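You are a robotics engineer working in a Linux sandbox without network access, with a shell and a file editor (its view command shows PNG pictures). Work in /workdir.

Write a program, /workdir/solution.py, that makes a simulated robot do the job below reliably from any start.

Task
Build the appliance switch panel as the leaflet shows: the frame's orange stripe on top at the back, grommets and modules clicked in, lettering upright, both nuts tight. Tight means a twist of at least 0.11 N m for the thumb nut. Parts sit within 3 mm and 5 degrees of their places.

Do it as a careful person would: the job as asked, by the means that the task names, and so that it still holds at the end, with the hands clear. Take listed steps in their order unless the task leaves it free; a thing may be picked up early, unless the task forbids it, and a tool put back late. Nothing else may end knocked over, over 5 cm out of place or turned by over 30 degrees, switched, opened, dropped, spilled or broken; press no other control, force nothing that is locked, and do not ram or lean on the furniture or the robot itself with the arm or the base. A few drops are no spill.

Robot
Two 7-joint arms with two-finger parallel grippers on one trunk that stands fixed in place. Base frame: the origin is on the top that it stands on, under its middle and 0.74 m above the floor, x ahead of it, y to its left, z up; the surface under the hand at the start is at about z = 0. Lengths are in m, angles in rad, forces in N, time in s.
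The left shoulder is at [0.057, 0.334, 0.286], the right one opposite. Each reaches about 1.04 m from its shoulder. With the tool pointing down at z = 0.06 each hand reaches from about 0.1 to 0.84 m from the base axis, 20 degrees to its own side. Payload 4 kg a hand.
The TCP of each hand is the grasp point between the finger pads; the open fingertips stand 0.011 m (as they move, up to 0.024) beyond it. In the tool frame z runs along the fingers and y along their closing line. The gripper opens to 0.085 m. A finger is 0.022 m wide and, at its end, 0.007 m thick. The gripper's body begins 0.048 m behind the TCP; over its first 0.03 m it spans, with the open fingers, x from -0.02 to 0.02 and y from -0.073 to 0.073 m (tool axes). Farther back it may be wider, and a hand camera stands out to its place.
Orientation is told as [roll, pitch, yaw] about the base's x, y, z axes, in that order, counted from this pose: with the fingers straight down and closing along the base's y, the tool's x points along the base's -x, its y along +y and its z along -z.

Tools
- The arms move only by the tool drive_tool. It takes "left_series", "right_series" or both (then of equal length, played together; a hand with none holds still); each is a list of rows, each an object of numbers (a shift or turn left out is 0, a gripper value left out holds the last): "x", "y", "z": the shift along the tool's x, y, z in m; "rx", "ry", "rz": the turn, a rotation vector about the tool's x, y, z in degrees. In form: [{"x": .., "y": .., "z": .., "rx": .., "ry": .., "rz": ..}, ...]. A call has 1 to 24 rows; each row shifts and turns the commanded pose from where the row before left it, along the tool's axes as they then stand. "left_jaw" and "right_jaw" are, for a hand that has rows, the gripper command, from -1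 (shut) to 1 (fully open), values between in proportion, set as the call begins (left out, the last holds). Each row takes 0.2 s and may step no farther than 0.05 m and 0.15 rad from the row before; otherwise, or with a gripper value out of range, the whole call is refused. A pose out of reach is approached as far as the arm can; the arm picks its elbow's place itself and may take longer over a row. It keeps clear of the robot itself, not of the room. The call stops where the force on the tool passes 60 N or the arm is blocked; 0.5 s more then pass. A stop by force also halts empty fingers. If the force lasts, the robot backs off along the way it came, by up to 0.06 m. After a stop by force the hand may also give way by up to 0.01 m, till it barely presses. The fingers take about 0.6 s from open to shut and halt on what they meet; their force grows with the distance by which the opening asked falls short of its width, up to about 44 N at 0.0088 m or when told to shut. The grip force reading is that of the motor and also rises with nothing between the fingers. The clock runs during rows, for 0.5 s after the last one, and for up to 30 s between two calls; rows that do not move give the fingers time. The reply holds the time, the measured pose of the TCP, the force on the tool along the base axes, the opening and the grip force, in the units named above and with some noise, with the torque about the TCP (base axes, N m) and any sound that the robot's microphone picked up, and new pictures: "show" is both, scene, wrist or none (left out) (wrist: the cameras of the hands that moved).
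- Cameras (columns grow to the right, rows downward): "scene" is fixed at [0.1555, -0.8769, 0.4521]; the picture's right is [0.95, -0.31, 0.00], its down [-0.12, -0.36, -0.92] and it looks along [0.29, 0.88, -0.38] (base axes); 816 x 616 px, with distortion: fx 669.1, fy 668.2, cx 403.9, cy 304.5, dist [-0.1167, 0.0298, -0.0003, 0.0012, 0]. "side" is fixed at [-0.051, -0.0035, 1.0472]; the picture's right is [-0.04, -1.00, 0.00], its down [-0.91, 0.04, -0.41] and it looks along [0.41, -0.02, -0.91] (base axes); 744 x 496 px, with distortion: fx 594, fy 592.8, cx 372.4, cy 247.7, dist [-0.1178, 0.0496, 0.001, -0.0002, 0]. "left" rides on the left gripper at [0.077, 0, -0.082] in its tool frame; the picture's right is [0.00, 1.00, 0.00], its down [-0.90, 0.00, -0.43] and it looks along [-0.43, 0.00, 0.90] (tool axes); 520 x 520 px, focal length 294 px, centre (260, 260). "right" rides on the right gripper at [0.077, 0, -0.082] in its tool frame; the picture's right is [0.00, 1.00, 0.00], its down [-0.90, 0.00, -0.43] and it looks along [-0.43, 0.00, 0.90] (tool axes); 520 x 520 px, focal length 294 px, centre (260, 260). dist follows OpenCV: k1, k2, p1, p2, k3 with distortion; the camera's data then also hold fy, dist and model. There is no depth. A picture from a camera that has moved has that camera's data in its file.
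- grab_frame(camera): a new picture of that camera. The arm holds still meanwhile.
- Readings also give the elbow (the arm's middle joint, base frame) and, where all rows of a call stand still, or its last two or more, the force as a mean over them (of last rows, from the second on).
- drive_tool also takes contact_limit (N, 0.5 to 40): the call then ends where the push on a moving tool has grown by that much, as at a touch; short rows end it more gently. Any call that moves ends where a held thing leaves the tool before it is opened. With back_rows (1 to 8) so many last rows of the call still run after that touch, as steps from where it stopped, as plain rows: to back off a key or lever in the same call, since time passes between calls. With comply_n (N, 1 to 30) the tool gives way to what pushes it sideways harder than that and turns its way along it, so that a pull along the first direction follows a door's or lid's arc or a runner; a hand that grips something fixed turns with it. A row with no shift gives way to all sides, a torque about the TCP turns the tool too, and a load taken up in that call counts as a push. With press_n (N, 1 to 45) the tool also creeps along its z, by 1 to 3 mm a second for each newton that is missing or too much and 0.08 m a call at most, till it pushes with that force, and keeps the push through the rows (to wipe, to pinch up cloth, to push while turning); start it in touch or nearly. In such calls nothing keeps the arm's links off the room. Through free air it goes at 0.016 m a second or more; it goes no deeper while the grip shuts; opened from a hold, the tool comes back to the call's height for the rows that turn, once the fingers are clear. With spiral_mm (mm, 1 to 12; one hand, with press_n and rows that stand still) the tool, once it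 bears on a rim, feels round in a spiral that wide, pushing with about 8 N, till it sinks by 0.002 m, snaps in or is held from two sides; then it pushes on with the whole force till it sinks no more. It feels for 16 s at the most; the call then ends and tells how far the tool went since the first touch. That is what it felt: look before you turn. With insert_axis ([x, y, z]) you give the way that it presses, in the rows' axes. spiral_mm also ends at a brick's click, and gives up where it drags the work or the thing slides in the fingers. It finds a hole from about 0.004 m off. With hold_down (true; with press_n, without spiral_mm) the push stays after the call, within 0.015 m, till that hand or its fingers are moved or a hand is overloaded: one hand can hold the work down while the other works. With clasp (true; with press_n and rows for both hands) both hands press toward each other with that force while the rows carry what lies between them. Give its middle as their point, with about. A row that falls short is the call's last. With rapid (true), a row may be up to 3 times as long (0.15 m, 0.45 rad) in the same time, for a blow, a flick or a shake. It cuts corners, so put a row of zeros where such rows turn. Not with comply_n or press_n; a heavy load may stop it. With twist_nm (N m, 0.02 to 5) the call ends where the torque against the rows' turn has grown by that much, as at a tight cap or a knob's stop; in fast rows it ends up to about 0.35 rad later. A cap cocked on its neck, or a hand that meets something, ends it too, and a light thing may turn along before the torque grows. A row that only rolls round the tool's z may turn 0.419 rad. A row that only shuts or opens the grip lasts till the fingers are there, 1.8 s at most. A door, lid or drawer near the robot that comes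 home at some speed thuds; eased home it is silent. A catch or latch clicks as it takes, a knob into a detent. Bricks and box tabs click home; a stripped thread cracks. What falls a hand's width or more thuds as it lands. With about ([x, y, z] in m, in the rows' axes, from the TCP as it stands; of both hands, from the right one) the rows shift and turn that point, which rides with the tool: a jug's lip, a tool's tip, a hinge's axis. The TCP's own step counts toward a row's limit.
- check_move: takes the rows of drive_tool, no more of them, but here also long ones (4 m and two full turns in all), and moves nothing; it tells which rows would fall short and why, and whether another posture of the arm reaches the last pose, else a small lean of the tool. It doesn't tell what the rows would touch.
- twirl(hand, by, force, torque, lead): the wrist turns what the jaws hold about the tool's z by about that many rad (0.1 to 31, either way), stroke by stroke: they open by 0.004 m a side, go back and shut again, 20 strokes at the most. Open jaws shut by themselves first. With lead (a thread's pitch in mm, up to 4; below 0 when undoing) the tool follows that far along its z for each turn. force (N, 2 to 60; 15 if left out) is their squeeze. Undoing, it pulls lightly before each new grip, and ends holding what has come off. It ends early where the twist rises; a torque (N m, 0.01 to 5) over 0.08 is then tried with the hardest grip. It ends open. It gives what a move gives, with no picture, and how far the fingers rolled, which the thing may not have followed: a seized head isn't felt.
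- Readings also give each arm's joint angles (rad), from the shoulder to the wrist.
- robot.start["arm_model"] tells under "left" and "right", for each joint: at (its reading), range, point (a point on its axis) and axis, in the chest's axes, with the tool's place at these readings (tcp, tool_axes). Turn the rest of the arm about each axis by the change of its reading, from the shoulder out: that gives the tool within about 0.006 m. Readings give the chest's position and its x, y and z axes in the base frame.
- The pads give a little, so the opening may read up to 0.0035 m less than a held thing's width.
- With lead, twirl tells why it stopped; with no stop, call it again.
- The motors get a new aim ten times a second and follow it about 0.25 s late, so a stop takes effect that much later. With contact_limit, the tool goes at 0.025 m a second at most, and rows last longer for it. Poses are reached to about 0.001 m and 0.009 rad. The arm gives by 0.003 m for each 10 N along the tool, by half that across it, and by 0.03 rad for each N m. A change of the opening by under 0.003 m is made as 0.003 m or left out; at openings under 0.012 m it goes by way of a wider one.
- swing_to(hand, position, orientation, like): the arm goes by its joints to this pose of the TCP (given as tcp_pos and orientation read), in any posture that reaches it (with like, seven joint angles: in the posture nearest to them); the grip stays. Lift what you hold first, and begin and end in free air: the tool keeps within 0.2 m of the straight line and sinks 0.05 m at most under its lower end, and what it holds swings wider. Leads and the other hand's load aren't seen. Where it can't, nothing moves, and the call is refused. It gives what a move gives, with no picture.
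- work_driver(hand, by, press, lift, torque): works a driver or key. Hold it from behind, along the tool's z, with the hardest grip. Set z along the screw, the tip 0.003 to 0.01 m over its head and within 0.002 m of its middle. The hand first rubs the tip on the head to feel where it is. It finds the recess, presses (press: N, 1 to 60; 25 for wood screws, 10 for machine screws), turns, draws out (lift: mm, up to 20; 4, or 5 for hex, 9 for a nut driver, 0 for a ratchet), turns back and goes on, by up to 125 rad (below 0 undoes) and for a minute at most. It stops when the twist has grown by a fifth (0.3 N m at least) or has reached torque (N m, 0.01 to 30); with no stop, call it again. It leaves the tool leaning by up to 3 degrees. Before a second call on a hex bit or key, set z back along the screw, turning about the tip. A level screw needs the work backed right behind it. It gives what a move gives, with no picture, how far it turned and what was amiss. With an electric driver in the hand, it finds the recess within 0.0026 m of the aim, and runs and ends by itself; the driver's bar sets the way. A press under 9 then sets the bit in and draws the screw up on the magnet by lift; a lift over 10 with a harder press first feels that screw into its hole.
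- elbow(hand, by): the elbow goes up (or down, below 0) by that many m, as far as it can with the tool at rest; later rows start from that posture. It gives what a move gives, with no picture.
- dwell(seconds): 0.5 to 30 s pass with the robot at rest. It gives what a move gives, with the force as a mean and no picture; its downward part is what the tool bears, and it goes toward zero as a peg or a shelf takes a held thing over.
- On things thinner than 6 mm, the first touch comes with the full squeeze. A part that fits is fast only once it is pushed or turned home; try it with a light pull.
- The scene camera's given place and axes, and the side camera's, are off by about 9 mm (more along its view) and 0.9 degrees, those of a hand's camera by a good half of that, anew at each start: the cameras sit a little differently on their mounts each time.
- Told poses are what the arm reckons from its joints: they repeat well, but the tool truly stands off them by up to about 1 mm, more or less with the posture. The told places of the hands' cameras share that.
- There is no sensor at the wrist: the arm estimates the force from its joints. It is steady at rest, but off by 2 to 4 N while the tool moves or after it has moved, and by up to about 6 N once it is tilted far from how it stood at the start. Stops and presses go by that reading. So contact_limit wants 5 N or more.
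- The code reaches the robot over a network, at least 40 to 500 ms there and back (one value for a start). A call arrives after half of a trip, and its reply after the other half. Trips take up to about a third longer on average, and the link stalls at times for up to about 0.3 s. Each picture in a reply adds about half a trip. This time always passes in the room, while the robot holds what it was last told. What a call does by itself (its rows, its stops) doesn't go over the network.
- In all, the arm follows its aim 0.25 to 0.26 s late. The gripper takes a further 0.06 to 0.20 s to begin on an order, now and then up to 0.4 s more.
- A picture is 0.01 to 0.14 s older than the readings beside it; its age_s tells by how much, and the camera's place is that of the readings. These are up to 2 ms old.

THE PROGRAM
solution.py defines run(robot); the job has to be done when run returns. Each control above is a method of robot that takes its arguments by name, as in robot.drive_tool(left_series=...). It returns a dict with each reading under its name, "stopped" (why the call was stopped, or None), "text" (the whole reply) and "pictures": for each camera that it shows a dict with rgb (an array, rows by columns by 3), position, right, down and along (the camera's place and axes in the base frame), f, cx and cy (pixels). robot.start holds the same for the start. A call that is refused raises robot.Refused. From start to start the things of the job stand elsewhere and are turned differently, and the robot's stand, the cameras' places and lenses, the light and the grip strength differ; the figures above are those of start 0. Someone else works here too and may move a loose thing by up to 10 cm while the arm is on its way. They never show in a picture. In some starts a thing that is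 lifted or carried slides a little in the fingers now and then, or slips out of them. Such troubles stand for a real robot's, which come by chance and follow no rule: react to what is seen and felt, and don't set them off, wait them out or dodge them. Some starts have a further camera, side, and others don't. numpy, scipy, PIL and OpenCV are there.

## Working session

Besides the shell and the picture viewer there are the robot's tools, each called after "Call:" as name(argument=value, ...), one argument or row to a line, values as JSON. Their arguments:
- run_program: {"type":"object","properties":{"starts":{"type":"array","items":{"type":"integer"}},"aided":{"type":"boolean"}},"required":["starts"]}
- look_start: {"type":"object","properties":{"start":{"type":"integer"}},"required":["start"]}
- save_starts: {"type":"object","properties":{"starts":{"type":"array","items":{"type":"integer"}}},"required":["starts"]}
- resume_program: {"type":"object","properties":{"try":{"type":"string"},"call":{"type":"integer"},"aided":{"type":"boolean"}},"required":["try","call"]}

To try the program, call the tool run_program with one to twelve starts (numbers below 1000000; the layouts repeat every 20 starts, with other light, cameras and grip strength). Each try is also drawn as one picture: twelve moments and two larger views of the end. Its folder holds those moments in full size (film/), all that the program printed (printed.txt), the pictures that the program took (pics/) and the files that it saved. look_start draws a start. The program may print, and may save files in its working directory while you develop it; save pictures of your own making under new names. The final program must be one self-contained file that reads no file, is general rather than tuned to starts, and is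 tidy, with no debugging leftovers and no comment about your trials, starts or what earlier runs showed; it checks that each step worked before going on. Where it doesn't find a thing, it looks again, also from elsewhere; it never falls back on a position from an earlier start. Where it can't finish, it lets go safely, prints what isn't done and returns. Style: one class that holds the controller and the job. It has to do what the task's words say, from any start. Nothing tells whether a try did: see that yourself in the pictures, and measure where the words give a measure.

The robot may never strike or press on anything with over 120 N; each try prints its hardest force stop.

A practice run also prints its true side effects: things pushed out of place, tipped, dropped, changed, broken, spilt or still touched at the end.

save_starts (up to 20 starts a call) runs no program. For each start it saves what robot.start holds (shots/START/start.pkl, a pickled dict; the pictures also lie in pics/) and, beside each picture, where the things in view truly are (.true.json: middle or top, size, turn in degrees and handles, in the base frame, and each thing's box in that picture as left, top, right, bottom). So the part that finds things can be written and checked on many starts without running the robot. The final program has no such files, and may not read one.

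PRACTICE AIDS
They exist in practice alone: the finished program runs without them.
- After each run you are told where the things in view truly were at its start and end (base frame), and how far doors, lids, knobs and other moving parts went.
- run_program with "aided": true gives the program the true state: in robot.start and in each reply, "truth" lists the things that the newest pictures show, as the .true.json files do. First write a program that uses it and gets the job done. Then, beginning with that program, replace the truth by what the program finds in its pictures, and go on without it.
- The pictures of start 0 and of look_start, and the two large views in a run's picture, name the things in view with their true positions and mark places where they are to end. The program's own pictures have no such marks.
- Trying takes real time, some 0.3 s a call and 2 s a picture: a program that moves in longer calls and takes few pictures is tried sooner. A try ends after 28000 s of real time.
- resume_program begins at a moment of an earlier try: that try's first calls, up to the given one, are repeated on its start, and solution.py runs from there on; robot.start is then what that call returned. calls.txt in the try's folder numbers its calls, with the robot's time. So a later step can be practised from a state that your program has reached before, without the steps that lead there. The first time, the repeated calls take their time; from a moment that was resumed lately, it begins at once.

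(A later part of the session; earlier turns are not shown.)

```bash
cd /workdir; cat src/1_*.py src/2_*.py
```

```text
"""Builds the appliance switch panel with two arms and their hand cameras.

Lengths are in mm and poses are 4 x 4 matrices, in the base frame unless said otherwise.
Panel axes: x to the right, y to the back (toward the leaflet), z up from the bench.
"""
from contextlib import suppress
from itertools import cycle, product
from types import SimpleNamespace as Record

import cv2
import numpy as np
from scipy.ndimage import gaussian_filter1d
from scipy.optimize import least_squares
from scipy.spatial.transform import Rotation

X, Y, Z = np.eye(3)
QUARTER = np.pi / 2
HALF_TURN = np.diag([-1.0, -1, 1, 1])


# ---------------------------------------------------------------- geometry

def turn(vector):
    """The rotation matrix of a rotation vector."""
    return cv2.Rodrigues(np.asarray(vector, float))[0]


def turn_vector(matrix):
    return Rotation.from_matrix(matrix).as_rotvec()


def pose(at=(0, 0, 0), axes=None):
    result = np.eye(4)
    result[:3, 3] = at
    if axes is not None:
        result[:3, :3] = axes
    return result


def moved(where, points):
    return points @ where[:3, :3].T + where[:3, 3]


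def lifted(where, height):
    return pose(height * Z) @ where


def inverse(where):
    return pose(-where[:3, 3] @ where[:3, :3], where[:3, :3].T)


def unit(vector):
    return vector / max(np.linalg.norm(vector), 1e-9)


def wrapped(angle):
    return (angle + np.pi) % (2 * np.pi) - np.pi


def bearing(vector):
    return np.arctan2(vector[1], vector[0])


def levelled(where):
    """A pose set down level on the bench."""
    return pose(where[:3, 3] * (1, 1, 0), turn(bearing(where[:3, 0]) * Z))


def apart(one, other):
    """The distance and the angle between two poses."""
    cosine = (np.trace(one[:3, :3].T @ other[:3, :3]) - 1) / 2
    return np.linalg.norm(one[:3, 3] - other[:3, 3]), np.arccos(np.clip(cosine, -1, 1))


def within(one, other, distance, angle):
    return all(np.less(apart(one, other), (distance, angle)))


def swing(start, end):
    """The shortest rotation vector that takes one direction into another."""
    axis = np.cross(start, end)
    return unit(axis) * np.arctan2(np.linalg.norm(axis), start @ end)


def boxes(where, spans):
    """Oriented boxes (rows of centre, three axes, half sizes) from spans (x0, x1, y0, y1, z0, z1)."""
    spans = np.array(spans, float).reshape(-1, 3, 2)
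    result = np.empty((len(spans), 5, 3))
    result[:, 0] = moved(where, spans.mean(2))
    result[:, 1:4] = where[:3, :3].T
    result[:, 4] = np.abs(spans[..., 1] - spans[..., 0]) / 2
    return result


def box_corners(box):
    signs = np.array([(i, j, k) for i in (-1, 1) for j in (-1, 1) for k in (-1, 1)])
    return box[0] + (signs * box[4]) @ box[1:4]


def half_heights(things):
    return (np.abs(things[:, 1:4, 2]) * things[:, 4]).sum(1)


def lowest(things):
    return (things[:, 0, 2] - half_heights(things)).min()


def distances(points, things):
    """How far each point is from each box."""
    local = np.einsum('ijk,jlk->ijl', points[:, None] - things[:, 0], things[:, 1:4])
    return np.linalg.norm(np.maximum(np.abs(local) - things[:, 4], 0), axis=2)


def clearance(ones, others, enough=30):
    """A lower bound of the distance between two sets of boxes; below 0 where they overlap."""
    reach = np.linalg.norm(ones[:, 4], axis=1)[:, None]
    local = np.einsum('ijk,jlk->ijl', ones[:, None, 0] - others[:, 0], others[:, 1:4])
    i, j = np.nonzero((np.abs(local) - others[:, 4]).max(2) < reach + enough)
    if not len(i):
        return enough
    a, b = ones[i], others[j]
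    crossed = np.cross(a[:, 1:4, None], b[:, None, 1:4]).reshape(-1, 9, 3)
    axes = np.concatenate([a[:, 1:4], b[:, 1:4], crossed], 1)
    length = np.linalg.norm(axes, axis=2)
    gap = np.abs(axes @ (a[:, 0] - b[:, 0])[..., None])
    for side in (a, b):
        gap -= np.abs(axes @ side[:, 1:4].transpose(0, 2, 1)) @ side[:, 4, :, None]
    gap = np.where(length > 1e-3, gap[..., 0] / np.maximum(length, 1e-3), -np.inf)
    return min(gap.max(1).min(), enough)


def keeps_clear(margins):
    """Whether the margins along a way stay above zero or, where it begins in a tight place, hardly shrink."""
    best = -np.inf
    for margin in margins:
        best = max(best, margin)
        if margin < min(best - 6, 0):
            return False
    return True


def in_the_way(things, eye, points):
    """For each point and each box, whether the box stands between an eye and the point."""
    start = np.einsum('jlk,jk->jl', things[:, 1:4], eye - things[:, 0])
    way = np.einsum('jlk,ik->ijl', things[:, 1:4], points - eye) + 1e-9
    one, other = (-things[:, 4] - start) / way, (things[:, 4] - start) / way
    return np.minimum(one, other).max(2).clip(0) < np.maximum(one, other).min(2).clip(None, 0.997)


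# ---------------------------------------------------------------- shapes of the things

def ring(x0, x1, y0, y1, z):
    return np.array([(x0, y0, z), (x1, y0, z), (x1, y1, z), (x0, y1, z)], float)


def block(x0, x1, y0, y1, z0, z1, paint):
    return ring(x0, x1, y0, y1, z0), ring(x0, x1, y0, y1, z1), paint


def slab(width, length, z0, z1, paint):
    return block(-width / 2, width / 2, -length / 2, length / 2, z0, z1, paint)


def drum(lower, upper, z0, z1, paint, x=0, sides=20):
    angle = np.arange(sides) * 2 * np.pi / sides
    circle = np.c_[np.cos(angle), np.sin(angle), 0 * angle] / 2
    return circle * lower + (x, 0, z0), circle * upper + (x, 0, z1), paint


def shape(solids):
    """Gathers convex solids, each two rings of corners and a paint, for ray casting and edge matching."""
    normals, offsets, edges, paints = [], [], [], []
    for low, high, paint in solids:
        ahead = np.roll(np.arange(len(low)), -1)
        caps = [np.cross(cap[1] - cap[0], cap[2] - cap[0]) for cap in (low, high)]
        normal = np.vstack([np.cross(high[ahead] - low, high - low[ahead])] + caps)
        anchor = np.vstack([low, low[0], high[0]])
        outward = np.sign(((anchor - (low + high).mean(0) / 2) * normal).sum(1))
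        normal *= (outward / np.linalg.norm(normal, axis=1))[:, None]
        normals.append(normal)
        offsets.append((normal * anchor).sum(1))
        edges.append(np.stack([np.vstack([low, high, low]), np.vstack([low[ahead], high[ahead], high])], 1))
        paints += [paint] * len(normal)
    corners = np.vstack(edges)[:, 0]
    counts = [len(offset) for offset in offsets]
    span = np.c_[corners.min(0), corners.max(0)]
    facets = np.unique(np.c_[np.rint(np.vstack(normals)), paints], axis=0, return_inverse=True)[1].ravel()
    pieces = [np.c_[some.min((0, 1)), some.max((0, 1))] for some in edges]
    return Record(normals=np.vstack(normals), offsets=np.concatenate(offsets), edges=np.vstack(edges), facets=facets,
                  first=np.cumsum([0] + counts[:-1]), owner=np.repeat(np.arange(len(counts)), counts),
                  paints=np.array(paints), corners=corners, pieces=pieces, span=span, middle=span.mean(1),
                  radius=np.linalg.norm(corners - span.mean(1), axis=1).max())


def cast(model, origin, rays):
    """The depth along each ray and the face that it meets (inf and -1 for none)."""
    slope = rays @ model.normals.T
    slope[slope == 0] = 1e-12
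    depth = (model.offsets - model.normals @ origin) / slope
    entry = np.where(slope < 0, depth, -np.inf)
    enter = np.maximum.reduceat(entry, model.first, axis=1)
    leave = np.minimum.reduceat(np.where(slope > 0, depth, np.inf), model.first, axis=1)
    enter[(enter > leave) | (enter <= 0)] = np.inf
    nearest = enter.min(1)
    face = np.where(model.owner == enter.argmin(1)[:, None], entry, -np.inf).argmax(1)
    return nearest, np.where(np.isfinite(nearest), face, -1)


def plate(size, thickness, windows, near, far, hole, paint):
    """A square plate with two rows of windows and a square hole for each stud."""
    edge, half = size / 2, hole / 2
    cuts = [-edge] + [x for window in windows for x in window] + [edge]
    spans = [(half - STUD_X, STUD_X - half, -half, half)]
    for side in (-1, 1):
        spans += [(-edge, edge, side * far, side * edge), (-edge, edge, side * half, side * near),
                  (side * (STUD_X + half), side * edge, -half, half)]
        spans += [(x0, x1, side * near, side * far) for x0, x1 in zip(cuts[::2], cuts[1::2])]
    return [block(*span, 0, thickness, paint) for span in spans]


def module(paint):
    solids = [slab(21.3, 36, 0, 22, WHITE), slab(25, 42, 22, 24.5, WHITE), slab(24, 34, 24.5, 35.3, paint)]
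    if paint == WHITE:
        return solids + [slab(12.7, 24.8, 34, 35.32, CAVITY)]
    # The high end of the rocker, at -y, is the foot of its lettering.
    wedge = ring(-9.1, 9.1, -14, 14, 0) + np.outer([40.3, 40.3, 36.6, 36.6], Z)
    return solids + [(ring(-9.1, 9.1, -14, 14, 34), wedge, paint)]


def carrier(paint):
    return [slab(12, 24, 1, 29.5, paint), slab(12.04, 10.4, 6.5, 9.7, WHITE)] + [
        (ring(-6, 6, -12, 12, wide), ring(-4.5, 4.5, -10.5, 10.5, narrow), paint) for wide, narrow in ((1, 0), (29.5, 31))]


def back_box():
    solids = [slab(200, 190, 0, BOARD_TOP, BOARD), slab(139.7, 139.7, BOARD_TOP, FLOOR_TOP, STEEL)]
    for side in (-1, 1):
        solids += [block(side * 67.85, side * 69.85, -69.85, 69.85, BOARD_TOP, RIM_TOP, STEEL),
                   block(-69.85, 69.85, side * 67.85, side * 69.85, BOARD_TOP, RIM_TOP, STEEL),
                   block(side * 55.3, side * 67.85, -5.65, 5.65, RIM_TOP - 3, RIM_TOP, STEEL),
                   drum(20.7, 20.7, FLOOR_TOP - 1, FLOOR_TOP + 0.02, HOLE, side * HOLE_X),
                   drum(5, 5, RIM_TOP, STUD_TOP, BRASS, side * STUD_X, 10)]
    return solids


BENCH, WHITE, CAVITY, BLUE, YELLOW, GREEN, BLACK, RED, BROWN, BRASS, SLATE, ORANGE, BOARD, STEEL, HOLE = range(15)
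BATTEN_TOP, BOARD_TOP, FLOOR_TOP, RIM_TOP, FRAME_TOP, COVER_TOP, STUD_TOP = 12, 18, 20, 58, 66, 72.5, 82
HOLE_X, STUD_X, ROW_Y, SLOT_XS = 26, 60.6, 30.7, (-39, -13, 13, 39)

SHAPES = {name: shape(solids) for name, solids in {
    'box': back_box(),
    'grommet': [drum(16.5, 20.3, 0, 4.6, BLACK), drum(26.1, 26.1, 4.6, 13.6, BLACK), drum(26.1, 12, 13.6, 18, BLACK)],
    'frame': plate(137.5, 8, [(x - 11.5, x + 11.5) for x in SLOT_XS], 11.8, 49.7, 6.9, SLATE)
    + [block(-56.5, 56.5, 56.7, 66.9, 7, 8.02, ORANGE)],
    'blue rocker': module(BLUE),
    'yellow rocker': module(YELLOW),
    'green rocker': module(GREEN),
    'black rocker': module(BLACK),
    'fuse module': module(WHITE),
    'brown carrier': carrier(BROWN),
    'red carrier': carrier(RED),
    'cover': plate(145.5, 11, [(-52.8, 52.8)], 12.1, 50.2, 8, BRASS),
    'nut': [drum(13, 15.5, 0, 1.5, BRASS), drum(15.5, 15.5, 1.5, 14, BRASS), drum(15.5, 10.2, 14, 17.6, BRASS),
            drum(5, 5, -0.02, 1, HOLE, sides=10)],
}.items()}


# ---------------------------------------------------------------- vision

def project(view, points):
    """Pixels and depths of points in a view."""
    local = (points - view.camera[:3, 3]) @ view.camera[:3, :3]
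    depth = np.maximum(local[..., 2:], 1)
    return local[..., :2] / depth * view.focal + view.centre, depth[..., 0]


def rays_through(view, pixels):
    """Rays of unit depth through pixels."""
    flat = (pixels - view.centre) / view.focal
    return flat @ view.camera[:3, :2].T + view.camera[:3, 2]


def ground(view, pixels, height):
    """Where the rays through pixels meet a level plane."""
    rays = rays_through(view, pixels)
    return view.camera[:3, 3] + rays * (height - view.camera[2, 3]) / np.minimum(rays[..., 2:], -0.05)


def render(view, model, where, pixels):
    """The depth and the face of a model at each pixel."""
    back = inverse(where)
    return cast(model, moved(back, view.camera[:3, 3]), rays_through(view, pixels) @ back[:3, :3].T)


def pick_from(image, pixels, outside=0):
    """The values of an image at the nearest pixels."""
    u, v = np.moveaxis(np.rint(pixels).astype(int), -1, 0)
    height, width = image.shape[:2]
    values = image[v.clip(0, height - 1), u.clip(0, width - 1)]
    values[(u < 0) | (v < 0) | (u >= width) | (v >= height)] = outside
    return values


def footprint(view, things, margin=0):
    """The mask of the pixels that some boxes cover."""
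    mask = np.zeros(view.rgb.shape[:2], np.uint8)
    for box in things:
        pixels, depth = project(view, box_corners(box))
        if (depth > 1).any():
            hull = cv2.convexHull(np.rint(pixels.clip(-2e4, 2e4)).astype(np.int32))
            cv2.fillConvexPoly(mask, hull, 1)
    return cv2.dilate(mask, np.ones((2 * margin + 1,) * 2, np.uint8)) > 0


def behind(view, things, model, where):
    """The same view, aware of those boxes that may stand in front of a model."""
    lines = [np.linspace(low - 8, high + 8, int((high - low) / 12) + 3) for low, high in model.span]
    points = moved(where, np.stack(np.meshgrid(*lines), 3).reshape(-1, 3))
    return Record(**{**vars(view), 'blockers': things[in_the_way(things, view.camera[:3, 3], points).any(0)]})


def out_of_sight(view, points, pixels):
    return pick_from(view.hidden, pixels, True) | in_the_way(view.blockers, view.camera[:3, 3], points).any(1)


def visible_edges(view, model, where):
    """Points on the edges of a model that show in a view, with their pixels and the edges' normals there."""
    ends = project(view, moved(where, model.edges))[0]
    along = ends[:, 1] - ends[:, 0]
    length = np.linalg.norm(along, axis=1)
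    spacing = np.clip(np.ptp(ends[:, 0], axis=0).max() / 25, 2, 9)
    count = np.clip(np.rint(length / spacing), 1, 60).astype(int) * (length > 0.8)
    count[0] = max(count[0], 1)
    edge = np.repeat(np.arange(len(count)), count)
    share = (np.arange(len(edge)) - np.repeat(np.cumsum(count) - count, count) + 0.5) / count[edge]
    points = model.edges[edge, 0] + (model.edges[edge, 1] - model.edges[edge, 0]) * share[:, None]
    pixels, depth = project(view, moved(where, points))
    normal = (along[edge] / np.maximum(length[edge, None], 1e-6))[:, ::-1] * (1, -1)
    (one, face), (two, other) = (render(view, model, where, pixels + normal * side) for side in (-0.05, 0.05))
    one, two = np.minimum(one, 1e6), np.minimum(two, 1e6)
    crease = (model.normals[face] * model.normals[other]).sum(1) < 0.8
    shows = (np.abs(one - two) > 1.5) | crease | (model.paints[face] != model.paints[other])
    shows &= (np.abs(np.minimum(one, two) - depth) < 0.4) & ~out_of_sight(view, moved(where, points), pixels)
    return Record(points=points[shows], pixels=pixels[shows], normal=normal[shows])


def match_edges(view, edges, reach):
    """How far along its normal the picture's edge lies from each model edge point, and how clear it is."""
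    if not len(edges.pixels):
        return np.zeros(0), np.zeros(0)
    steps = np.arange(-2 * reach - 2, 2 * reach + 2.01, 0.5)
    tangent = edges.normal[:, ::-1] * (1, -1)
    probes = (edges.pixels[:, None, None] + edges.normal[:, None, None] * steps[:, None, None]
              + tangent[:, None, None] * np.array([-1.2, 0, 1.2])[:, None]).astype(np.float32)
    profile = cv2.remap(view.rgb, probes.reshape(len(probes), -1, 2), None, cv2.INTER_LINEAR,
                        borderMode=cv2.BORDER_REPLICATE).reshape(*probes.shape[:3], 3).mean(2)
    slope = np.linalg.norm(gaussian_filter1d(profile, 1.2, axis=1, order=1), axis=2) * 2
    inner = slope[:, 1:-1]
    peaks = inner * ((inner >= slope[:, :-2]) & (inner > slope[:, 2:]))
    best = (np.sqrt(peaks) * np.exp(-steps[1:-1] ** 2 / (2 * reach ** 2))).argmax(1) + 1
    before, peak, after = (slope[np.arange(len(best)), best + k] for k in (-1, 0, 1))
    fine = np.clip((before - after) / np.minimum(before - 2 * peak + after, -1e-6), -1, 1) / 4
    return steps[best] + fine, np.clip(peak / 12, 0, 1)


def nudged(where, twist):
    """A pose turned about its own origin and shifted, both along the base axes."""
    return pose(where[:3, 3] + twist[3:], turn(twist[:3]) @ where[:3, :3])


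def align(views, model, where, freedom, reaches, mount_freedom=None):
    """Fits a model's edges to pictures.

    The rows of freedom are the twists by which the pose may be off, each about as large as is likely.
    With mount_freedom the seat of the views' camera is fitted too, and the views are corrected by it.
    """
    mount_freedom = np.zeros((0, 6)) if mount_freedom is None else mount_freedom
    split = len(freedom)
    total = np.zeros(split + len(mount_freedom))
    for reach in reaches:
        matches = []
        for view in views:
            edges = visible_edges(view, model, where)
            offset, strength = match_edges(view, edges, reach)
            matches.append((edges, edges.pixels + edges.normal * offset[:, None], strength))
        for _ in range(3):
            normal_matrix, gradient = np.eye(len(total)), total.copy()
            for view, (edges, target, strength) in zip(views, matches):
                points = moved(where, edges.points)
                pixels, depth = project(view, points)
                error = ((pixels - target) * edges.normal).sum(1)
                slant = ((pixels - view.centre) * edges.normal).sum(1)
                pull = np.c_[edges.normal * view.focal, -slant] / depth[:, None]
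                push = pull @ view.camera[:3, :3].T
                local = moved(inverse(view.camera), points)
                rows = np.c_[np.c_[np.cross(points - where[:3, 3], push), push] @ freedom.T,
                             -np.c_[np.cross(local, pull), pull] @ mount_freedom.T]
                scale = max(reach / 3, 0.3)
                weight = strength ** 2 / (1 + (error / scale) ** 2) / (3 * scale) ** 2
                normal_matrix += rows.T @ (rows * weight[:, None])
                gradient += rows.T @ (error * weight)
            step = -np.linalg.solve(normal_matrix, gradient)
            total += step
            where = nudged(where, step[:split] @ freedom)
            for view in views:
                view.camera = view.camera @ nudged(np.eye(4), step[split:] @ mount_freedom)
    return where


def edge_support(view, model, where):
    """The share of a model's visible edge points that lie on an edge of the picture."""
    edges = visible_edges(view, model, where)
    offset, strength = match_edges(view, edges, 1)
    return (strength / (1 + (offset / 0.7) ** 4)).sum() / (len(offset) + 1)
```

```bash
cd /workdir; cat src/3_*.py
```

```text
# How each paint looks beside the bench: lightness and its spread, warmth, greenness,
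# and the spread along and across its hue.
LOOKS = {
    BENCH: (-0.15, 0.28, 0.0, 0.0, 0.035, 0.014),
    WHITE: (0.0, 0.38, -0.135, -0.027, 0.04, 0.016),
    CAVITY: (-0.5, 0.4, -0.15, -0.027, 0.05, 0.018),
    BLUE: (-0.5, 0.35, -0.95, -0.1, 0.26, 0.05),
    YELLOW: (-0.3, 0.3, 1.2, 0.48, 0.3, 0.05),
    GREEN: (-0.6, 0.35, -0.38, 0.45, 0.16, 0.06),
    BLACK: (-1.15, 0.26, -0.25, -0.04, 0.07, 0.025),
    RED: (-0.65, 0.35, 0.72, -0.39, 0.22, 0.06),
    BROWN: (-0.68, 0.34, 0.28, -0.05, 0.08, 0.028),
    BRASS: (-0.25, 0.35, 0.65, 0.16, 0.17, 0.04),
    SLATE: (-0.55, 0.32, -0.24, -0.04, 0.05, 0.018),
    ORANGE: (-0.1, 0.25, 0.8, 0.03, 0.17, 0.04),
    BOARD: (0.15, 0.25, 0.09, 0.012, 0.035, 0.014),
    STEEL: (0.1, 0.4, -0.19, -0.036, 0.05, 0.018),
    HOLE: (-0.8, 0.25, 0.0, 0.0, 0.12, 0.025),
}

# The ways in which a thing can lie, as its direction that then points down.
FLAT, OVERTURNED = (0, 0, -1), (0, 0, 1)
RESTS = {
    'grommet': [FLAT, OVERTURNED, (1, 0, 0)],
    'nut': [FLAT, OVERTURNED, (1, 0, 0)],
    'carrier': [FLAT, (1, 0, 0), (0, 1, 0)],
    'module': [FLAT, (1, 0, -0.075), (0, 1, -0.135), OVERTURNED],
    'rocker': [FLAT, (1, 0, -0.075), (-1, 0, -0.075), (0, 1, -0.135), (0, -1, -0.135), (0, 0.13, 1)],
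}
SLANTS = [(1, 0, -1), (0, 1, -1), (1, 0, 1), (0, 1, 1), (1, 1, 0)]
# The height and the half sizes of the rectangles by which the large things are found.
OUTLINES = {'box': [(BOARD_TOP, 100, 95), (RIM_TOP, 69, 69)], 'frame': [(8, 69, 69)], 'cover': [(11, 73, 73)]}
KEY_PAINT = {'frame': SLATE, 'cover': BRASS, 'yellow rocker': YELLOW, 'green rocker': GREEN, 'blue rocker': BLUE,
             'black rocker': BLACK, 'fuse module': WHITE, 'brown carrier': BROWN, 'red carrier': RED,
             'grommet': BLACK, 'nut': BRASS}
ROCKERS = ['blue rocker', 'yellow rocker', 'green rocker', 'black rocker']
CARRIERS = ['brown carrier', 'red carrier']
ROUND, HANDED = ('grommet', 'nut'), ROCKERS + ['frame']
# A round outline is easily seen where there is none, so it has to fit better than others.
ROUND_MERIT = 0.68
LYING = np.diag([0.01, 0.01, 0.2, 5, 5, 0.2])
LOOSE = np.diag([0.1, 0.1, 0.1, 6, 6, 6])
ASKEW = np.diag([0.25, 0.25, 0.25, 6, 6, 6])


def family(kind):
    return kind.split()[-1]


def spins(kind):
    """The turns in which a part may be fitted."""
    return [np.eye(4)] + [HALF_TURN] * (kind not in HANDED)


def resting_level(kind):
    return BATTEN_TOP if kind in OUTLINES else 0


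def core_of(kind, where):
    """The room that the inner part of a thing takes."""
    model = SHAPES[kind]
    return boxes(where, model.middle[:, None] + (model.span - model.middle[:, None]) * 0.6)


def tumbled(kind, where):
    """A thing's poses after turning it about its middle in eighths of a turn."""
    middle = pose(SHAPES[kind].middle)
    return [where @ middle @ pose(axes=turn(axis * k * np.pi / 4)) @ inverse(middle)
            for axis in (X, Y, Z) for k in range(1, 8)]


def facing_leaflet(where):
    """Of the two poses in which the box looks alike, the one with its back away from the robot."""
    return where if where[0, 1] > 0 else where @ HALF_TURN


def tints(rgb):
    """Lightness, warmth and greenness of each pixel, on a logarithmic scale."""
    red, green, blue = np.moveaxis(np.log(cv2.GaussianBlur(rgb, (0, 0), 0.7) + 12), 2, 0)
    light = (red + green + blue) / 3
    return np.stack([light, red - blue + 0.1 * light, green - (red + blue) / 2], 2)


def likeness(view, paint):
    """How much each pixel looks like a paint, from 0 to 1."""
    if paint not in view.likeness:
        light, light_spread, warmth, green, along, across = LOOKS[paint]
        hue = unit(np.array([warmth, green] if np.hypot(warmth, green) > 0.3 else [1, 0.17]))
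        scale = np.array([[1 / light_spread, 0, 0], [0, *hue / along], [0, -hue[1] / across, hue[0] / across]])
        shift = -scale @ (view.bench + (light, warmth, green))
        distance = np.square(cv2.transform(view.tints, np.c_[scale, shift])).sum(2)
        view.likeness[paint] = 1 / (1 + (distance / 9) ** 3)
    return view.likeness[paint]


def evidence(view, paint):
    """What each pixel says for a thing of this paint being there rather than none."""
    return (likeness(view, paint) - 0.4 - 0.3 * likeness(view, BENCH)) * ~view.hidden


def laid(model, down, angle, at):
    """The pose of a model that lies with one direction down and its middle over a point."""
    down = unit(np.array(down, float))
    axes = turn(angle * Z) @ turn(np.pi * X if down[2] > 0.999 else swing(down, -Z))
    middle = axes @ model.middle
    return pose(at - middle * (1, 1, 0) - Z * (model.corners @ axes[2]).min(), axes)


def patch(view, point, radius, cells):
    """A square grid of pixels round a point, no finer than the picture, and its step."""
    centre, depth = project(view, point)
    half = radius * view.focal / depth * 1.15
    step = max(2 * half / cells, 1)
    line = np.arange(-np.ceil(half / step), np.ceil(half / step) + 1) * step
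    return np.stack(np.meshgrid(line, line), 2) + np.rint(centre), step


def seeds(view, kind, height, taken):
    """Points of a level where the picture has about a thing's worth of its paint, the likeliest first."""
    model = SHAPES[kind]
    level = height + model.middle[2]
    size = model.radius * view.focal / (view.camera[2, 3] - level)
    shrink = max(size / 6, 1)
    paint = cv2.resize(likeness(view, KEY_PAINT[kind]) * ~(view.hidden | taken), None, fx=1 / shrink, fy=1 / shrink,
                       interpolation=cv2.INTER_AREA)
    near, wide = (cv2.GaussianBlur(paint, (0, 0), size / shrink * k, borderType=cv2.BORDER_CONSTANT) for k in (0.4, 1.2))
    peak = near - wide
    v, u = np.nonzero((peak == cv2.dilate(peak, np.ones((9, 9), np.uint8))) & (peak > 0.07))
    order = np.argsort(-peak[v, u])
    return ground(view, (np.c_[u, v][order] + 0.5) * shrink - 0.5, level) * (1, 1, 0) + height * Z


def guesses(view, kind, at, rests):
    """The poses near a point in which a thing's paints and edges cover the picture best."""
    model = SHAPES[kind]
    middle = at + model.middle[2] * Z
    pixels, step = patch(view, middle, model.radius, 34)
    slack = int(len(pixels) * 0.4)
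    line = np.arange(-(len(pixels) // 2) - slack, len(pixels) // 2 + slack + 1) * step
    centre = pixels[len(pixels) // 2, len(pixels) // 2]
    window = np.stack(np.meshgrid(line, line), 2) + centre
    paints = np.unique(model.paints)
    maps = [pick_from(cv2.blur(evidence(view, paint), (int(step),) * 2), window) for paint in paints]
    colours = pick_from(cv2.blur(view.tints, (int(step),) * 2), window)
    seen = ~pick_from(view.hidden, window, True)
    for axis in (0, 1):
        contrast = np.linalg.norm(np.gradient(colours, axis=axis), axis=2)
        maps.append(np.float32(np.minimum(contrast / 0.08, 1) - 0.45) * seen * 2.5)
    maps = np.stack(maps, 2)
    found = []
    for down in rests:
        plain = down in (FLAT, OVERTURNED) and kind not in HANDED
        angles = [0] if plain and kind in ROUND else np.arange(0, 180 if plain else 360, 12)
        tried = []
        for angle in np.radians(angles):
            where = laid(model, down, angle, at)
            face = render(view, model, where, pixels.reshape(-1, 2))[1].reshape(pixels.shape[:2])
            facet = np.where(face < 0, -1, model.facets[face])
            masks = [(model.paints[face] == paint) & (face >= 0) for paint in paints]
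            masks += [(np.gradient(facet, axis=axis) != 0) / 2 for axis in (0, 1)]
            worth = cv2.matchTemplate(maps, np.float32(np.stack(masks, 2)), cv2.TM_CCORR)
            _, best, _, corner = cv2.minMaxLoc(worth)
            shift = np.diff(ground(view, centre + np.outer([0, step], np.subtract(corner, slack)), middle[2]), axis=0)
            tried.append((best, pose(shift[0]) @ where))
        found += [guess for k, guess in enumerate(tried)
                  if guess[0] >= max(tried[k - 1][0], tried[(k + 1) % len(tried)][0])]
    found.sort(key=lambda guess: -guess[0])
    return [where for worth, where in found[:8] if worth > max(0.5 * found[0][0], 0)]


def outline_guesses(view, kind, at, spread):
    """The poses near a point in which the rectangles of a large thing lie best on the picture's edges."""
    cell = 2.5
    line = np.arange(-spread - 110, spread + 110, cell)
    grid = np.stack(np.meshgrid(line, line, 0), 3)[:, :, 0]
    image = view.tints @ np.float32([1, 1, 0])
    image[view.hidden] = np.nan
    best, where = -1, None
    for angle in np.radians(np.arange(0, 180 if kind == 'box' else 90, 2)):
        level, worth = pose(at, turn(angle * Z)), 0
        for height, *half in OUTLINES[kind]:
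            pixels = np.float32(project(view, moved(lifted(level, height), grid))[0])
            top = cv2.remap(image, pixels, None, cv2.INTER_LINEAR, borderValue=np.nan)
            for axis, (offset, length) in zip((1, 0), (half, half[::-1])):
                step = np.nan_to_num(np.abs(np.gradient(top, axis=axis))).clip(0, 0.1)
                side = cv2.blur(step, (2, int(2 * length / cell))[::1 if axis else -1])
                worth = worth + sum(np.roll(side, sign * round(offset / cell), axis) for sign in (-1, 1))
        worth[np.abs(grid).max(2) > spread] = 0
        if worth.max() > best:
            best, where = worth.max(), level @ pose(grid.reshape(-1, 3)[worth.argmax()])
    return [where @ pose(axes=turn(k * QUARTER * Z)) for k in range(4 if kind == 'frame' else 2)]


def appraise(view, kind, where):
    """How well a thing in a pose explains a view."""
    model = SHAPES[kind]
    middle = moved(where, model.middle)
    grid, step = patch(view, middle, model.radius * 1.2, 80)
    pixels = grid.reshape(-1, 2)
    depths, face = render(view, model, where, pixels)
    depth = project(view, middle)[1]
    points = view.camera[:3, 3] + rays_through(view, pixels) * np.where(face < 0, depth, depths)[:, None]
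    seen = ~out_of_sight(view, points, pixels)
    inside = (face >= 0) & seen
    match, leak = np.zeros(len(face)), np.zeros(len(face))
    for paint in np.unique(model.paints[face[inside]]):
        like = pick_from(likeness(view, paint), pixels)
        match[model.paints[face] == paint] = like[model.paints[face] == paint]
        leak = np.maximum(leak, like)
    silhouette = np.uint8(face >= 0).reshape(grid.shape[:2])
    near, far = (cv2.dilate(silhouette, np.ones((size, size), np.uint8)).ravel() > 0 for size in (3, 9))
    border = far & ~near & seen
    bench = pick_from(likeness(view, BENCH), pixels)
    worth = (match - 0.4 - 0.3 * bench)[inside].sum() * (step * depth / view.focal / model.radius) ** 2
    head = inside & (model.owner[face] >= 2 if family(kind) in ('rocker', 'module') else model.paints[face] != WHITE)
    found = Record(kind=kind, where=where, middle=middle, depth=depth, head=pixels[head], worth=worth,
                   shown=inside.sum() / max((face >= 0).sum(), 1), match=match[inside].sum() / max(inside.sum(), 1),
                   leak=(leak * (1 - bench))[border].sum() / max(border.sum(), 1), edges=edge_support(view, model, where))
    # Only the modules are about as likely to lie as to stand.
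    unusual = (1 - where[2, 2]) * (0.06 if kind in ROUND else 0.03 if kind in CARRIERS or where[2, 2] < -0.5 else 0)
    found.score = found.edges + 0.15 * worth - unusual
    found.merit = found.edges - 0.5 * found.leak + 0.5 * min(found.match - 0.65, 0)
    found.sound = found.match > 0.35 and found.merit > (ROUND_MERIT if kind in ROUND and abs(where[2, 2]) > 0.5 else 0.48)
    return found


def refit(view, kind, where):
    """A thing fitted to the edges near a pose, and appraised."""
    if kind in OUTLINES:
        freedom, reaches = LYING + np.diag([0, 0, 0, 0, 0, 6]) if kind == 'box' else LOOSE, (4, 3, 2, 1.5, 1, 1)
    else:
        size = view.focal / project(view, where[:3, 3])[1]
        freedom, reaches = LYING, (np.clip(2.5 * size, 2.5, 6), 2, 1.5, 1)
    return appraise(view, kind, align([view], SHAPES[kind], where, freedom, reaches))


def candidates(view, kind, at, spread=45):
    """A thing's likely poses over a point, fitted and appraised."""
    tried = outline_guesses(view, kind, at, spread) if kind in OUTLINES else guesses(view, kind, at, RESTS[family(kind)])
    return [refit(view, kind, where) for where in tried]


def best_of(findings):
    return max(findings, key=lambda found: found.score, default=None)


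def dark_headed(view, where):
    """Whether a module's head is darker than its body on the side that faces the camera, however they shine."""
    eye = unit(moved(inverse(where), view.camera[:3, 3]) - 20 * Z)
    axis = np.abs(eye[:2]).argmax()
    points = np.zeros((2, 5, 3))
    points[..., 1 - axis] = np.linspace(-7, 7, 5)
    points[..., axis] = np.sign(eye[axis]) * (11.3, 17.5)[axis]
    points[..., 2] = [[31], [11]]
    pixels = project(view, moved(where, points))[0]
    head, body = pick_from(view.tints[..., 0], pixels)
    return abs(eye[axis]) > 0.35 and not pick_from(view.hidden, pixels, True).any() and np.median(body - head) > 0.25


def look_alikes(kind):
    """The kinds that differ from a kind by little more than their colour, itself among them."""
    return next((kinds for kinds in (ROCKERS + ['fuse module'], CARRIERS) if kind in kinds), [kind])
```

```bash
cd /workdir; cat src/4_*.py
```

```text
# ---------------------------------------------------------------- arms and hands

HANDS = ('left', 'right')
DOWN = np.diag([1.0, -1, -1])
UPPER_ARM, FOREARM, WRIST_BACK = 420, 314, 310
LINK_RADII = 52, 45
NEAREST, FARTHEST = 256, 716
WIDEST = 85
STILL = {'x': 0.0}
MAST = np.vstack([boxes(pose(), [(-47, 47, -47, 47, 0, 55), (-125, 45, -28, 28, 55, 115)]),
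                  boxes(pose((-10, 0, 100), turn(-0.24 * Y)), [(-20, 20, -20, 20, 0, 700)])])


def hand_axes(heading, lean=0):
    """A hand that points down with its camera toward a heading, then leans toward the camera's side."""
    return turn(heading * Z) @ turn(lean * Y) @ DOWN


def split_axes(axes):
    """A hand's axes as a tilt (a rotation vector) and a heading."""
    tilt = swing(-Z, axes[:, 2])
    return tilt, bearing(turn(-tilt) @ axes[:, 0])


def finger_length(gap):
    """How far the fingertips stand beyond the TCP at an opening."""
    return np.sqrt(57.5 ** 2 - (gap / 2 - 5.6) ** 2) - 33


def hand_boxes(where, gap):
    """The room that a hand takes: fingers, linkage, body, camera and wrist."""
    tip, half = finger_length(gap), gap / 2
    spans = []
    for side in (-1, 1):
        spans += [(-11, 11, side * half, side * (half + 7.5), tip - 38, tip),
                  (-8, 8, side * (half + 7), side * (half + 14), tip - 42, tip - 6),
                  (-16, 16, side * half, side * (half + 33), tip - 62, tip - 38)]
    return boxes(where, spans + [(-20, 20, -77, 77, -95, -48), (-42, 42, -42, 42, -330, -98),
                                 (-57, -36, -20, 20, -121, -84), (40, 99, -16, 16, -125, -84),
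                                 (30, 83, -52, 52, -175, -138)])


def link_boxes(shoulder, elbow, wrist):
    """The room that the upper arm and the forearm take."""
    return np.vstack([boxes(pose(start, turn(swing(Z, unit(end - start)))),
                            [(-half, half, -half, half, 0, np.linalg.norm(end - start) + half)])
                      for start, end, half in zip((shoulder, elbow), (elbow, wrist), LINK_RADII)])


def steps_along(start, path):
    """Poses, each within one row of the last, that lead from a pose through others."""
    steps = []
    for goal in path:
        vector = turn_vector(start[:3, :3].T @ goal[:3, :3])
        way = goal[:3, 3] - start[:3, 3]
        count = int(max(np.ceil(np.linalg.norm(way) / 45), np.ceil(np.linalg.norm(vector) / 0.14), 1))
        steps += [pose(start[:3, 3] + way * share, start[:3, :3] @ turn(vector * share))
                  for share in np.arange(1, count + 1) / count]
        start = goal
    return steps


def rows_along(start, steps):
    changes = [inverse(one) @ other for one, other in zip([start] + steps, steps)]
    values = [np.r_[change[:3, 3] / 1000, np.degrees(turn_vector(change[:3, :3]))].tolist() for change in changes]
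    return [dict(zip(('x', 'y', 'z', 'rx', 'ry', 'rz'), row)) for row in values]


def arm_of(start, hand):
    """An arm's joints in the base frame, as they stand at the start."""
    model = start['arm_model'][hand]
    chest = pose(1000 * np.array(start['chest position']), np.transpose(start['chest axes']))
    points = moved(chest, 1000 * np.array(model['point']))
    tool = pose(1000 * np.array(model['tcp']), Rotation.from_matrix(np.transpose(model['tool_axes'])).as_matrix())
    arm = Record(angles=np.array(model['at']), limits=np.transpose(model['range']), points=points, tool=chest @ tool,
                 axes=np.array([unit(chest[:3, :3] @ axis) for axis in model['axis']]),
                 shoulder=np.r_[points[0, :2], points[1, 2]], side=np.sign(points[0, 1]))
    # With all angles at zero the arm points straight up, and each joint turns about y or z, one way or the other.
    arm.senses = np.sign((Y + Z) @ stance(arm, np.zeros(7)).jacobian[3:])
    return arm


def stance(arm, angles):
    """An arm at some joint angles: its tool's pose, its joints' places, its Jacobian and its room to the limits."""
    chain, points, axes = np.eye(4), [], []
    for point, axis, change in zip(arm.points, arm.axes, angles - arm.angles):
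        points.append(moved(chain, point))
        axes.append(chain[:3, :3] @ axis)
        spin = turn(axis * change)
        chain = chain @ pose(point - spin @ point, spin)
    tool, points, axes = chain @ arm.tool, np.array(points), np.array(axes)
    return Record(angles=angles, tool=tool, joints=points[1::2],
                  jacobian=np.c_[np.cross(axes, tool[:3, 3] - points) / 1000, axes].T,
                  spare=min((angles - arm.limits[0]).min(), (arm.limits[1] - angles).min()))


def tracked(arm, now, goal):
    """The stance after the least motion of the joints that brings the tool to a pose nearby, as the robot does it."""
    for share in (0.5, 1, 1):
        error = np.r_[(goal - now.tool)[:3, 3] / 1000, turn_vector(goal[:3, :3] @ now.tool[:3, :3].T)]
        step = now.jacobian.T @ np.linalg.solve(now.jacobian @ now.jacobian.T + 1e-5 * np.eye(6), error)
        now = stance(arm, now.angles + share * step)
    return now


def posture(arm, where):
    """An arm with its elbow up and its hand in a pose: its joints, their reach, and the wrist's bend and roll."""
    wrist = where[:3, 3] - WRIST_BACK * where[:3, 2]
    reach = np.linalg.norm(wrist - arm.shoulder)
    ahead = (wrist - arm.shoulder) / reach
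    along = min(max((UPPER_ARM ** 2 - FOREARM ** 2 + reach ** 2) / (2 * reach), -UPPER_ARM), UPPER_ARM)
    elbow = arm.shoulder + along * ahead + np.sqrt(UPPER_ARM ** 2 - along ** 2) * unit(Z - ahead * ahead[2])
    forearm = unit(wrist - elbow) @ where[:3, :3]
    return Record(joints=(arm.shoulder, elbow, wrist), reach=reach, bend=np.arccos(forearm[2]),
                  roll=np.arctan2(-forearm[1], forearm[0]))


def plain_stance(arm, where):
    """The stance for a pose of the hand in which the elbow is up and neither the upper arm nor the wrist is twisted."""
    plain = posture(arm, where)
    upper_arm, forearm = map(unit, np.diff(plain.joints, axis=0))
    outward = unit((plain.joints[2] - arm.shoulder) * (1, 1, 0))
    side = np.cross(Z, outward)
    angles = np.array([bearing(outward), np.arctan2(upper_arm @ outward, upper_arm[2]), 0, np.arccos(upper_arm @ forearm),
                       np.arctan2(where[:3, 2] @ side, where[:3, 2] @ np.cross(side, forearm)), plain.bend, plain.roll])
    return tracked(arm, stance(arm, angles * arm.senses), where)


def to_polar(arm, where):
    """A hand's pose as the wrist's distance and bearing from the shoulder, and the hand's height, roll and tilt."""
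    tilt, heading = split_axes(where[:3, :3])
    wrist = where[:3, 3] - WRIST_BACK * where[:3, 2] - arm.shoulder
    angle = bearing(wrist)
    return np.array([np.hypot(*wrist[:2]), angle, where[2, 3], angle - heading, *(turn(-angle * Z) @ tilt)[:2]])


def from_polar(arm, values):
    """The pose for such values, with the wrist kept within the arm's reach."""
    radius, angle, height, roll, *tilt = values
    axes = turn(angle * Z) @ turn([*tilt, 0]) @ hand_axes(-roll)
    rise = height - WRIST_BACK * axes[2, 2] - arm.shoulder[2]
    radius = np.clip(radius, *np.sqrt(np.maximum(np.square([NEAREST + 8, FARTHEST]) - rise ** 2, 150 ** 2)))
    return pose(arm.shoulder + turn(angle * Z) @ (radius, 0, rise) + WRIST_BACK * axes[:, 2], axes)


def arc(arm, start, end):
    """Poses about a row apart from one set of polar values to another."""
    coarse = [from_polar(arm, values) for values in np.linspace(start, end, 5)]
    rows = 4 * (np.array([apart(*pair) for pair in zip(coarse, coarse[1:])]) / (44, 0.135)).max()
    return [from_polar(arm, values) for values in np.linspace(start, end, int(rows) + 2)[1:]]


# ---------------------------------------------------------------- the panel and its parts

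# The panel as the leaflet shows it, step by step: each part's kind and its seat in the panel's axes.
STEPS = ([('grommet', (x, 0, 15)) for x in (-HOLE_X, HOLE_X)] + [('frame', (0, 0, RIM_TOP))]
         + [(kind, (x, ROW_Y, 44)) for kind, x in zip(ROCKERS, SLOT_XS)]
         + [('fuse module', (x, -ROW_Y, 44)) for x in SLOT_XS]
         + [(kind, (x, -ROW_Y, 60.5)) for kind, x in zip(CARRIERS * 2, SLOT_XS)]
         + [('cover', (0, 0, COVER_TOP - 11))] + [('nut', (x, 0, COVER_TOP)) for x in (-STUD_X, STUD_X)])
# The room that the box takes, the slope of the leaflet behind it and the wall behind that, in the panel's axes.
BOX_WALLS = [(-100, 100, -95, 95, 0, BOARD_TOP)] + [span for side in (-1, 1) for span in (
    (side * 67.8, side * 70, -70, 70, 0, RIM_TOP), (-70, 70, side * 67.8, side * 70, 0, RIM_TOP))]
BOX_ROOM = BOX_WALLS + [span for side in (-1, 1) for span in (
    (side * 55, side * 68, -6, 6, RIM_TOP - 3, RIM_TOP), (side * 58, side * 63.2, -2.6, 2.6, RIM_TOP, STUD_TOP))]
SLOPE, LEAFLET_WIDTH = pose((0, 235, 0), turn(-0.61 * X)), 424
WALL = [(-2000, 2000, 425, 600, 0, 2000)]
# Points of the bench to look at for parts, in the panel's axes, and the cells in which its free places are kept.
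LOOKOUTS = [(-370, 120, 0), (-320, -140, 0), (-130, 130, 0), (-90, -190, 0),
            (90, -190, 0), (130, 130, 0), (320, -140, 0), (350, 120, 0)]
# The distance and the camera's headings for a first look over the bench, and for a second.
SWEEPS = [(320, (0, np.pi, -QUARTER)), (260, (QUARTER, 2.4, 0.7, -2.4, -0.7))]
# The views of a thing from all round, each as the camera's heading, the hand's lean and the distance.
ROUND_TOUR = [(2.0, -0.23, 330), (1.0, 0.25, 260), (0, -0.5, 240), (-1.1, 0, 230), (-2.2, 0.2, 270)]
BENCH_GRID = np.stack(np.meshgrid(np.arange(-200, 900, 5.0), np.arange(-750, 750, 5.0), 0, indexing='ij'), 3)[:, :, 0]

# The grip in which a part is fitted: the width between the pads, and the fingertips' height on the part.
SEAT_GRIPS = {'grommet': (26, 7), 'frame': (55, 1), 'rocker': (34, 25.5), 'module': (34, 25.5),
              'carrier': (24, 21), 'cover': (26, 6.5), 'nut': (15.5, 7)}
# The grips in which a part is stood up or shifted: its widths along x, y and z, and the height of its waist.
WAISTS = {'grommet': (26, 26, 18, 11), 'rocker': (25, 42, 40, 22), 'module': (25, 42, 35.3, 22),
          'carrier': (12, 24, 31, 18), 'nut': (15.5, 15.5, 17.6, 11)}
# The height of a part's bottom at which it meets the rim of its seat, and the force that drives it home.
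ENTRIES = {'grommet': (FLOOR_TOP, 45), 'frame': (STUD_TOP, 10), 'rocker': (FRAME_TOP, 45), 'module': (FRAME_TOP, 45),
           'carrier': (79.3, 22), 'nut': (STUD_TOP, 5)}
PLAY, CARRIER_TOP = 9, 91.5
# The height of the fingertips while they turn a nut, just clear of the modules, and the twist that it gets, in N m.
NUT_GRIP, NUT_TORQUE = 83, 0.2


def seat_grips(kind):
    """The hand's poses on a part, in the part's axes, in which it can be fitted, each with its width and cost."""
    width, tip = SEAT_GRIPS[family(kind)]
    for heading in (-QUARTER, QUARTER) if kind == 'frame' else (0, np.pi):
        for row in (-ROW_Y, ROW_Y) if kind == 'frame' else (0,):
            for lean in (0, -0.14, 0.14, -0.3, 0.3) if kind in OUTLINES else (0,):
                axes = hand_axes(heading, lean)
                at = np.array([0, row, tip + 7 * abs(lean)]) - axes[:, 2] * finger_length(width)
                yield pose(at, axes), width, 14 * abs(lean)


def waist_grips(kind, where):
    """The hand's poses on a part, in the part's axes, in which it can be taken up from how it lies."""
    model, (*widths, height) = SHAPES[kind], WAISTS[family(kind)]
    floor = moved(where, model.corners)[:, 2].min()
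    for axis, width, middle, cost in zip(where[:3, :3].T, widths, (height, height, widths[2] / 2), (0, 0, 3)):
        if abs(axis[2]) > 0.4:
            continue
        waist, across = moved(where, middle * Z), unit(np.cross(axis, Z))
        level = turn(swing(unit(axis * (1, 1, 0)), axis))
        shifts = [0 * Z] + [model.radius / 4 * way for way in (across, -across, Z)]
        choices = [(lean, shift) for lean in (0, -0.35, 0.35, 0.52, -0.7, -1.0) for shift in shifts[:1 if lean else 4]]
        for heading in bearing(axis) + np.array([-QUARTER, QUARTER]):
            for lean, shift in choices:
                axes = level @ hand_axes(heading, lean)
                depth = min((waist[2] - floor - 2.5 - 11 * abs(np.sin(lean))) / np.cos(lean), 7)
                at = waist + shift - axes[:, 2] * (finger_length(width) - depth)
                yield inverse(where) @ pose(at, axes), width, cost + abs(lean) + max(3 - depth, 0) / 2 + 2 * shift.any()


def rough_grips(kind, where):
    """The hand's poses on a part, in the part's axes, in which it can be got out of a tight place anyhow."""
    corners, middle = moved(where, SHAPES[kind].corners), moved(where, SHAPES[kind].middle)
    for heading, lean in product(np.radians(range(0, 360, 15)), (0, -0.35, 0.35)):
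        axes = hand_axes(heading, lean)
        across = (corners - middle) @ axes[:, 1]
        width, centre = np.ptp(across), middle + axes[:, 1] * (across.min() + across.max()) / 2
        for depth in (5, 1, -3):
            at = centre - axes[:, 2] * (finger_length(width) - depth)
            yield inverse(where) @ pose(at, axes), width, 24 + width / 4 - depth / 2 + 3 * abs(lean)


def can_rest(kind, down, grip, width):
    """Whether a hand can set a part down on the bench with one of its directions down."""
    tool = laid(SHAPES[kind], down, 0, np.zeros(3)) @ grip
    return tool[2, 2] < -0.36 and lowest(hand_boxes(tool, width)) > 0.3


def pad_freedom(tool, where, gap):
    """The twists by which a part is likely to be off between the pads."""
    lever = where[:3, 3] - moved(tool, (finger_length(gap) - 5) * Z)
    turns = tool[:3, :3].T * np.array([[0.009], [0.015], [0.008]])
    shifts = tool[:3, :3].T * np.array([[1], [0.4], [0.4]])
    return np.vstack([np.c_[turns, np.cross(turns, lever)], np.c_[0 * shifts, shifts]])
```

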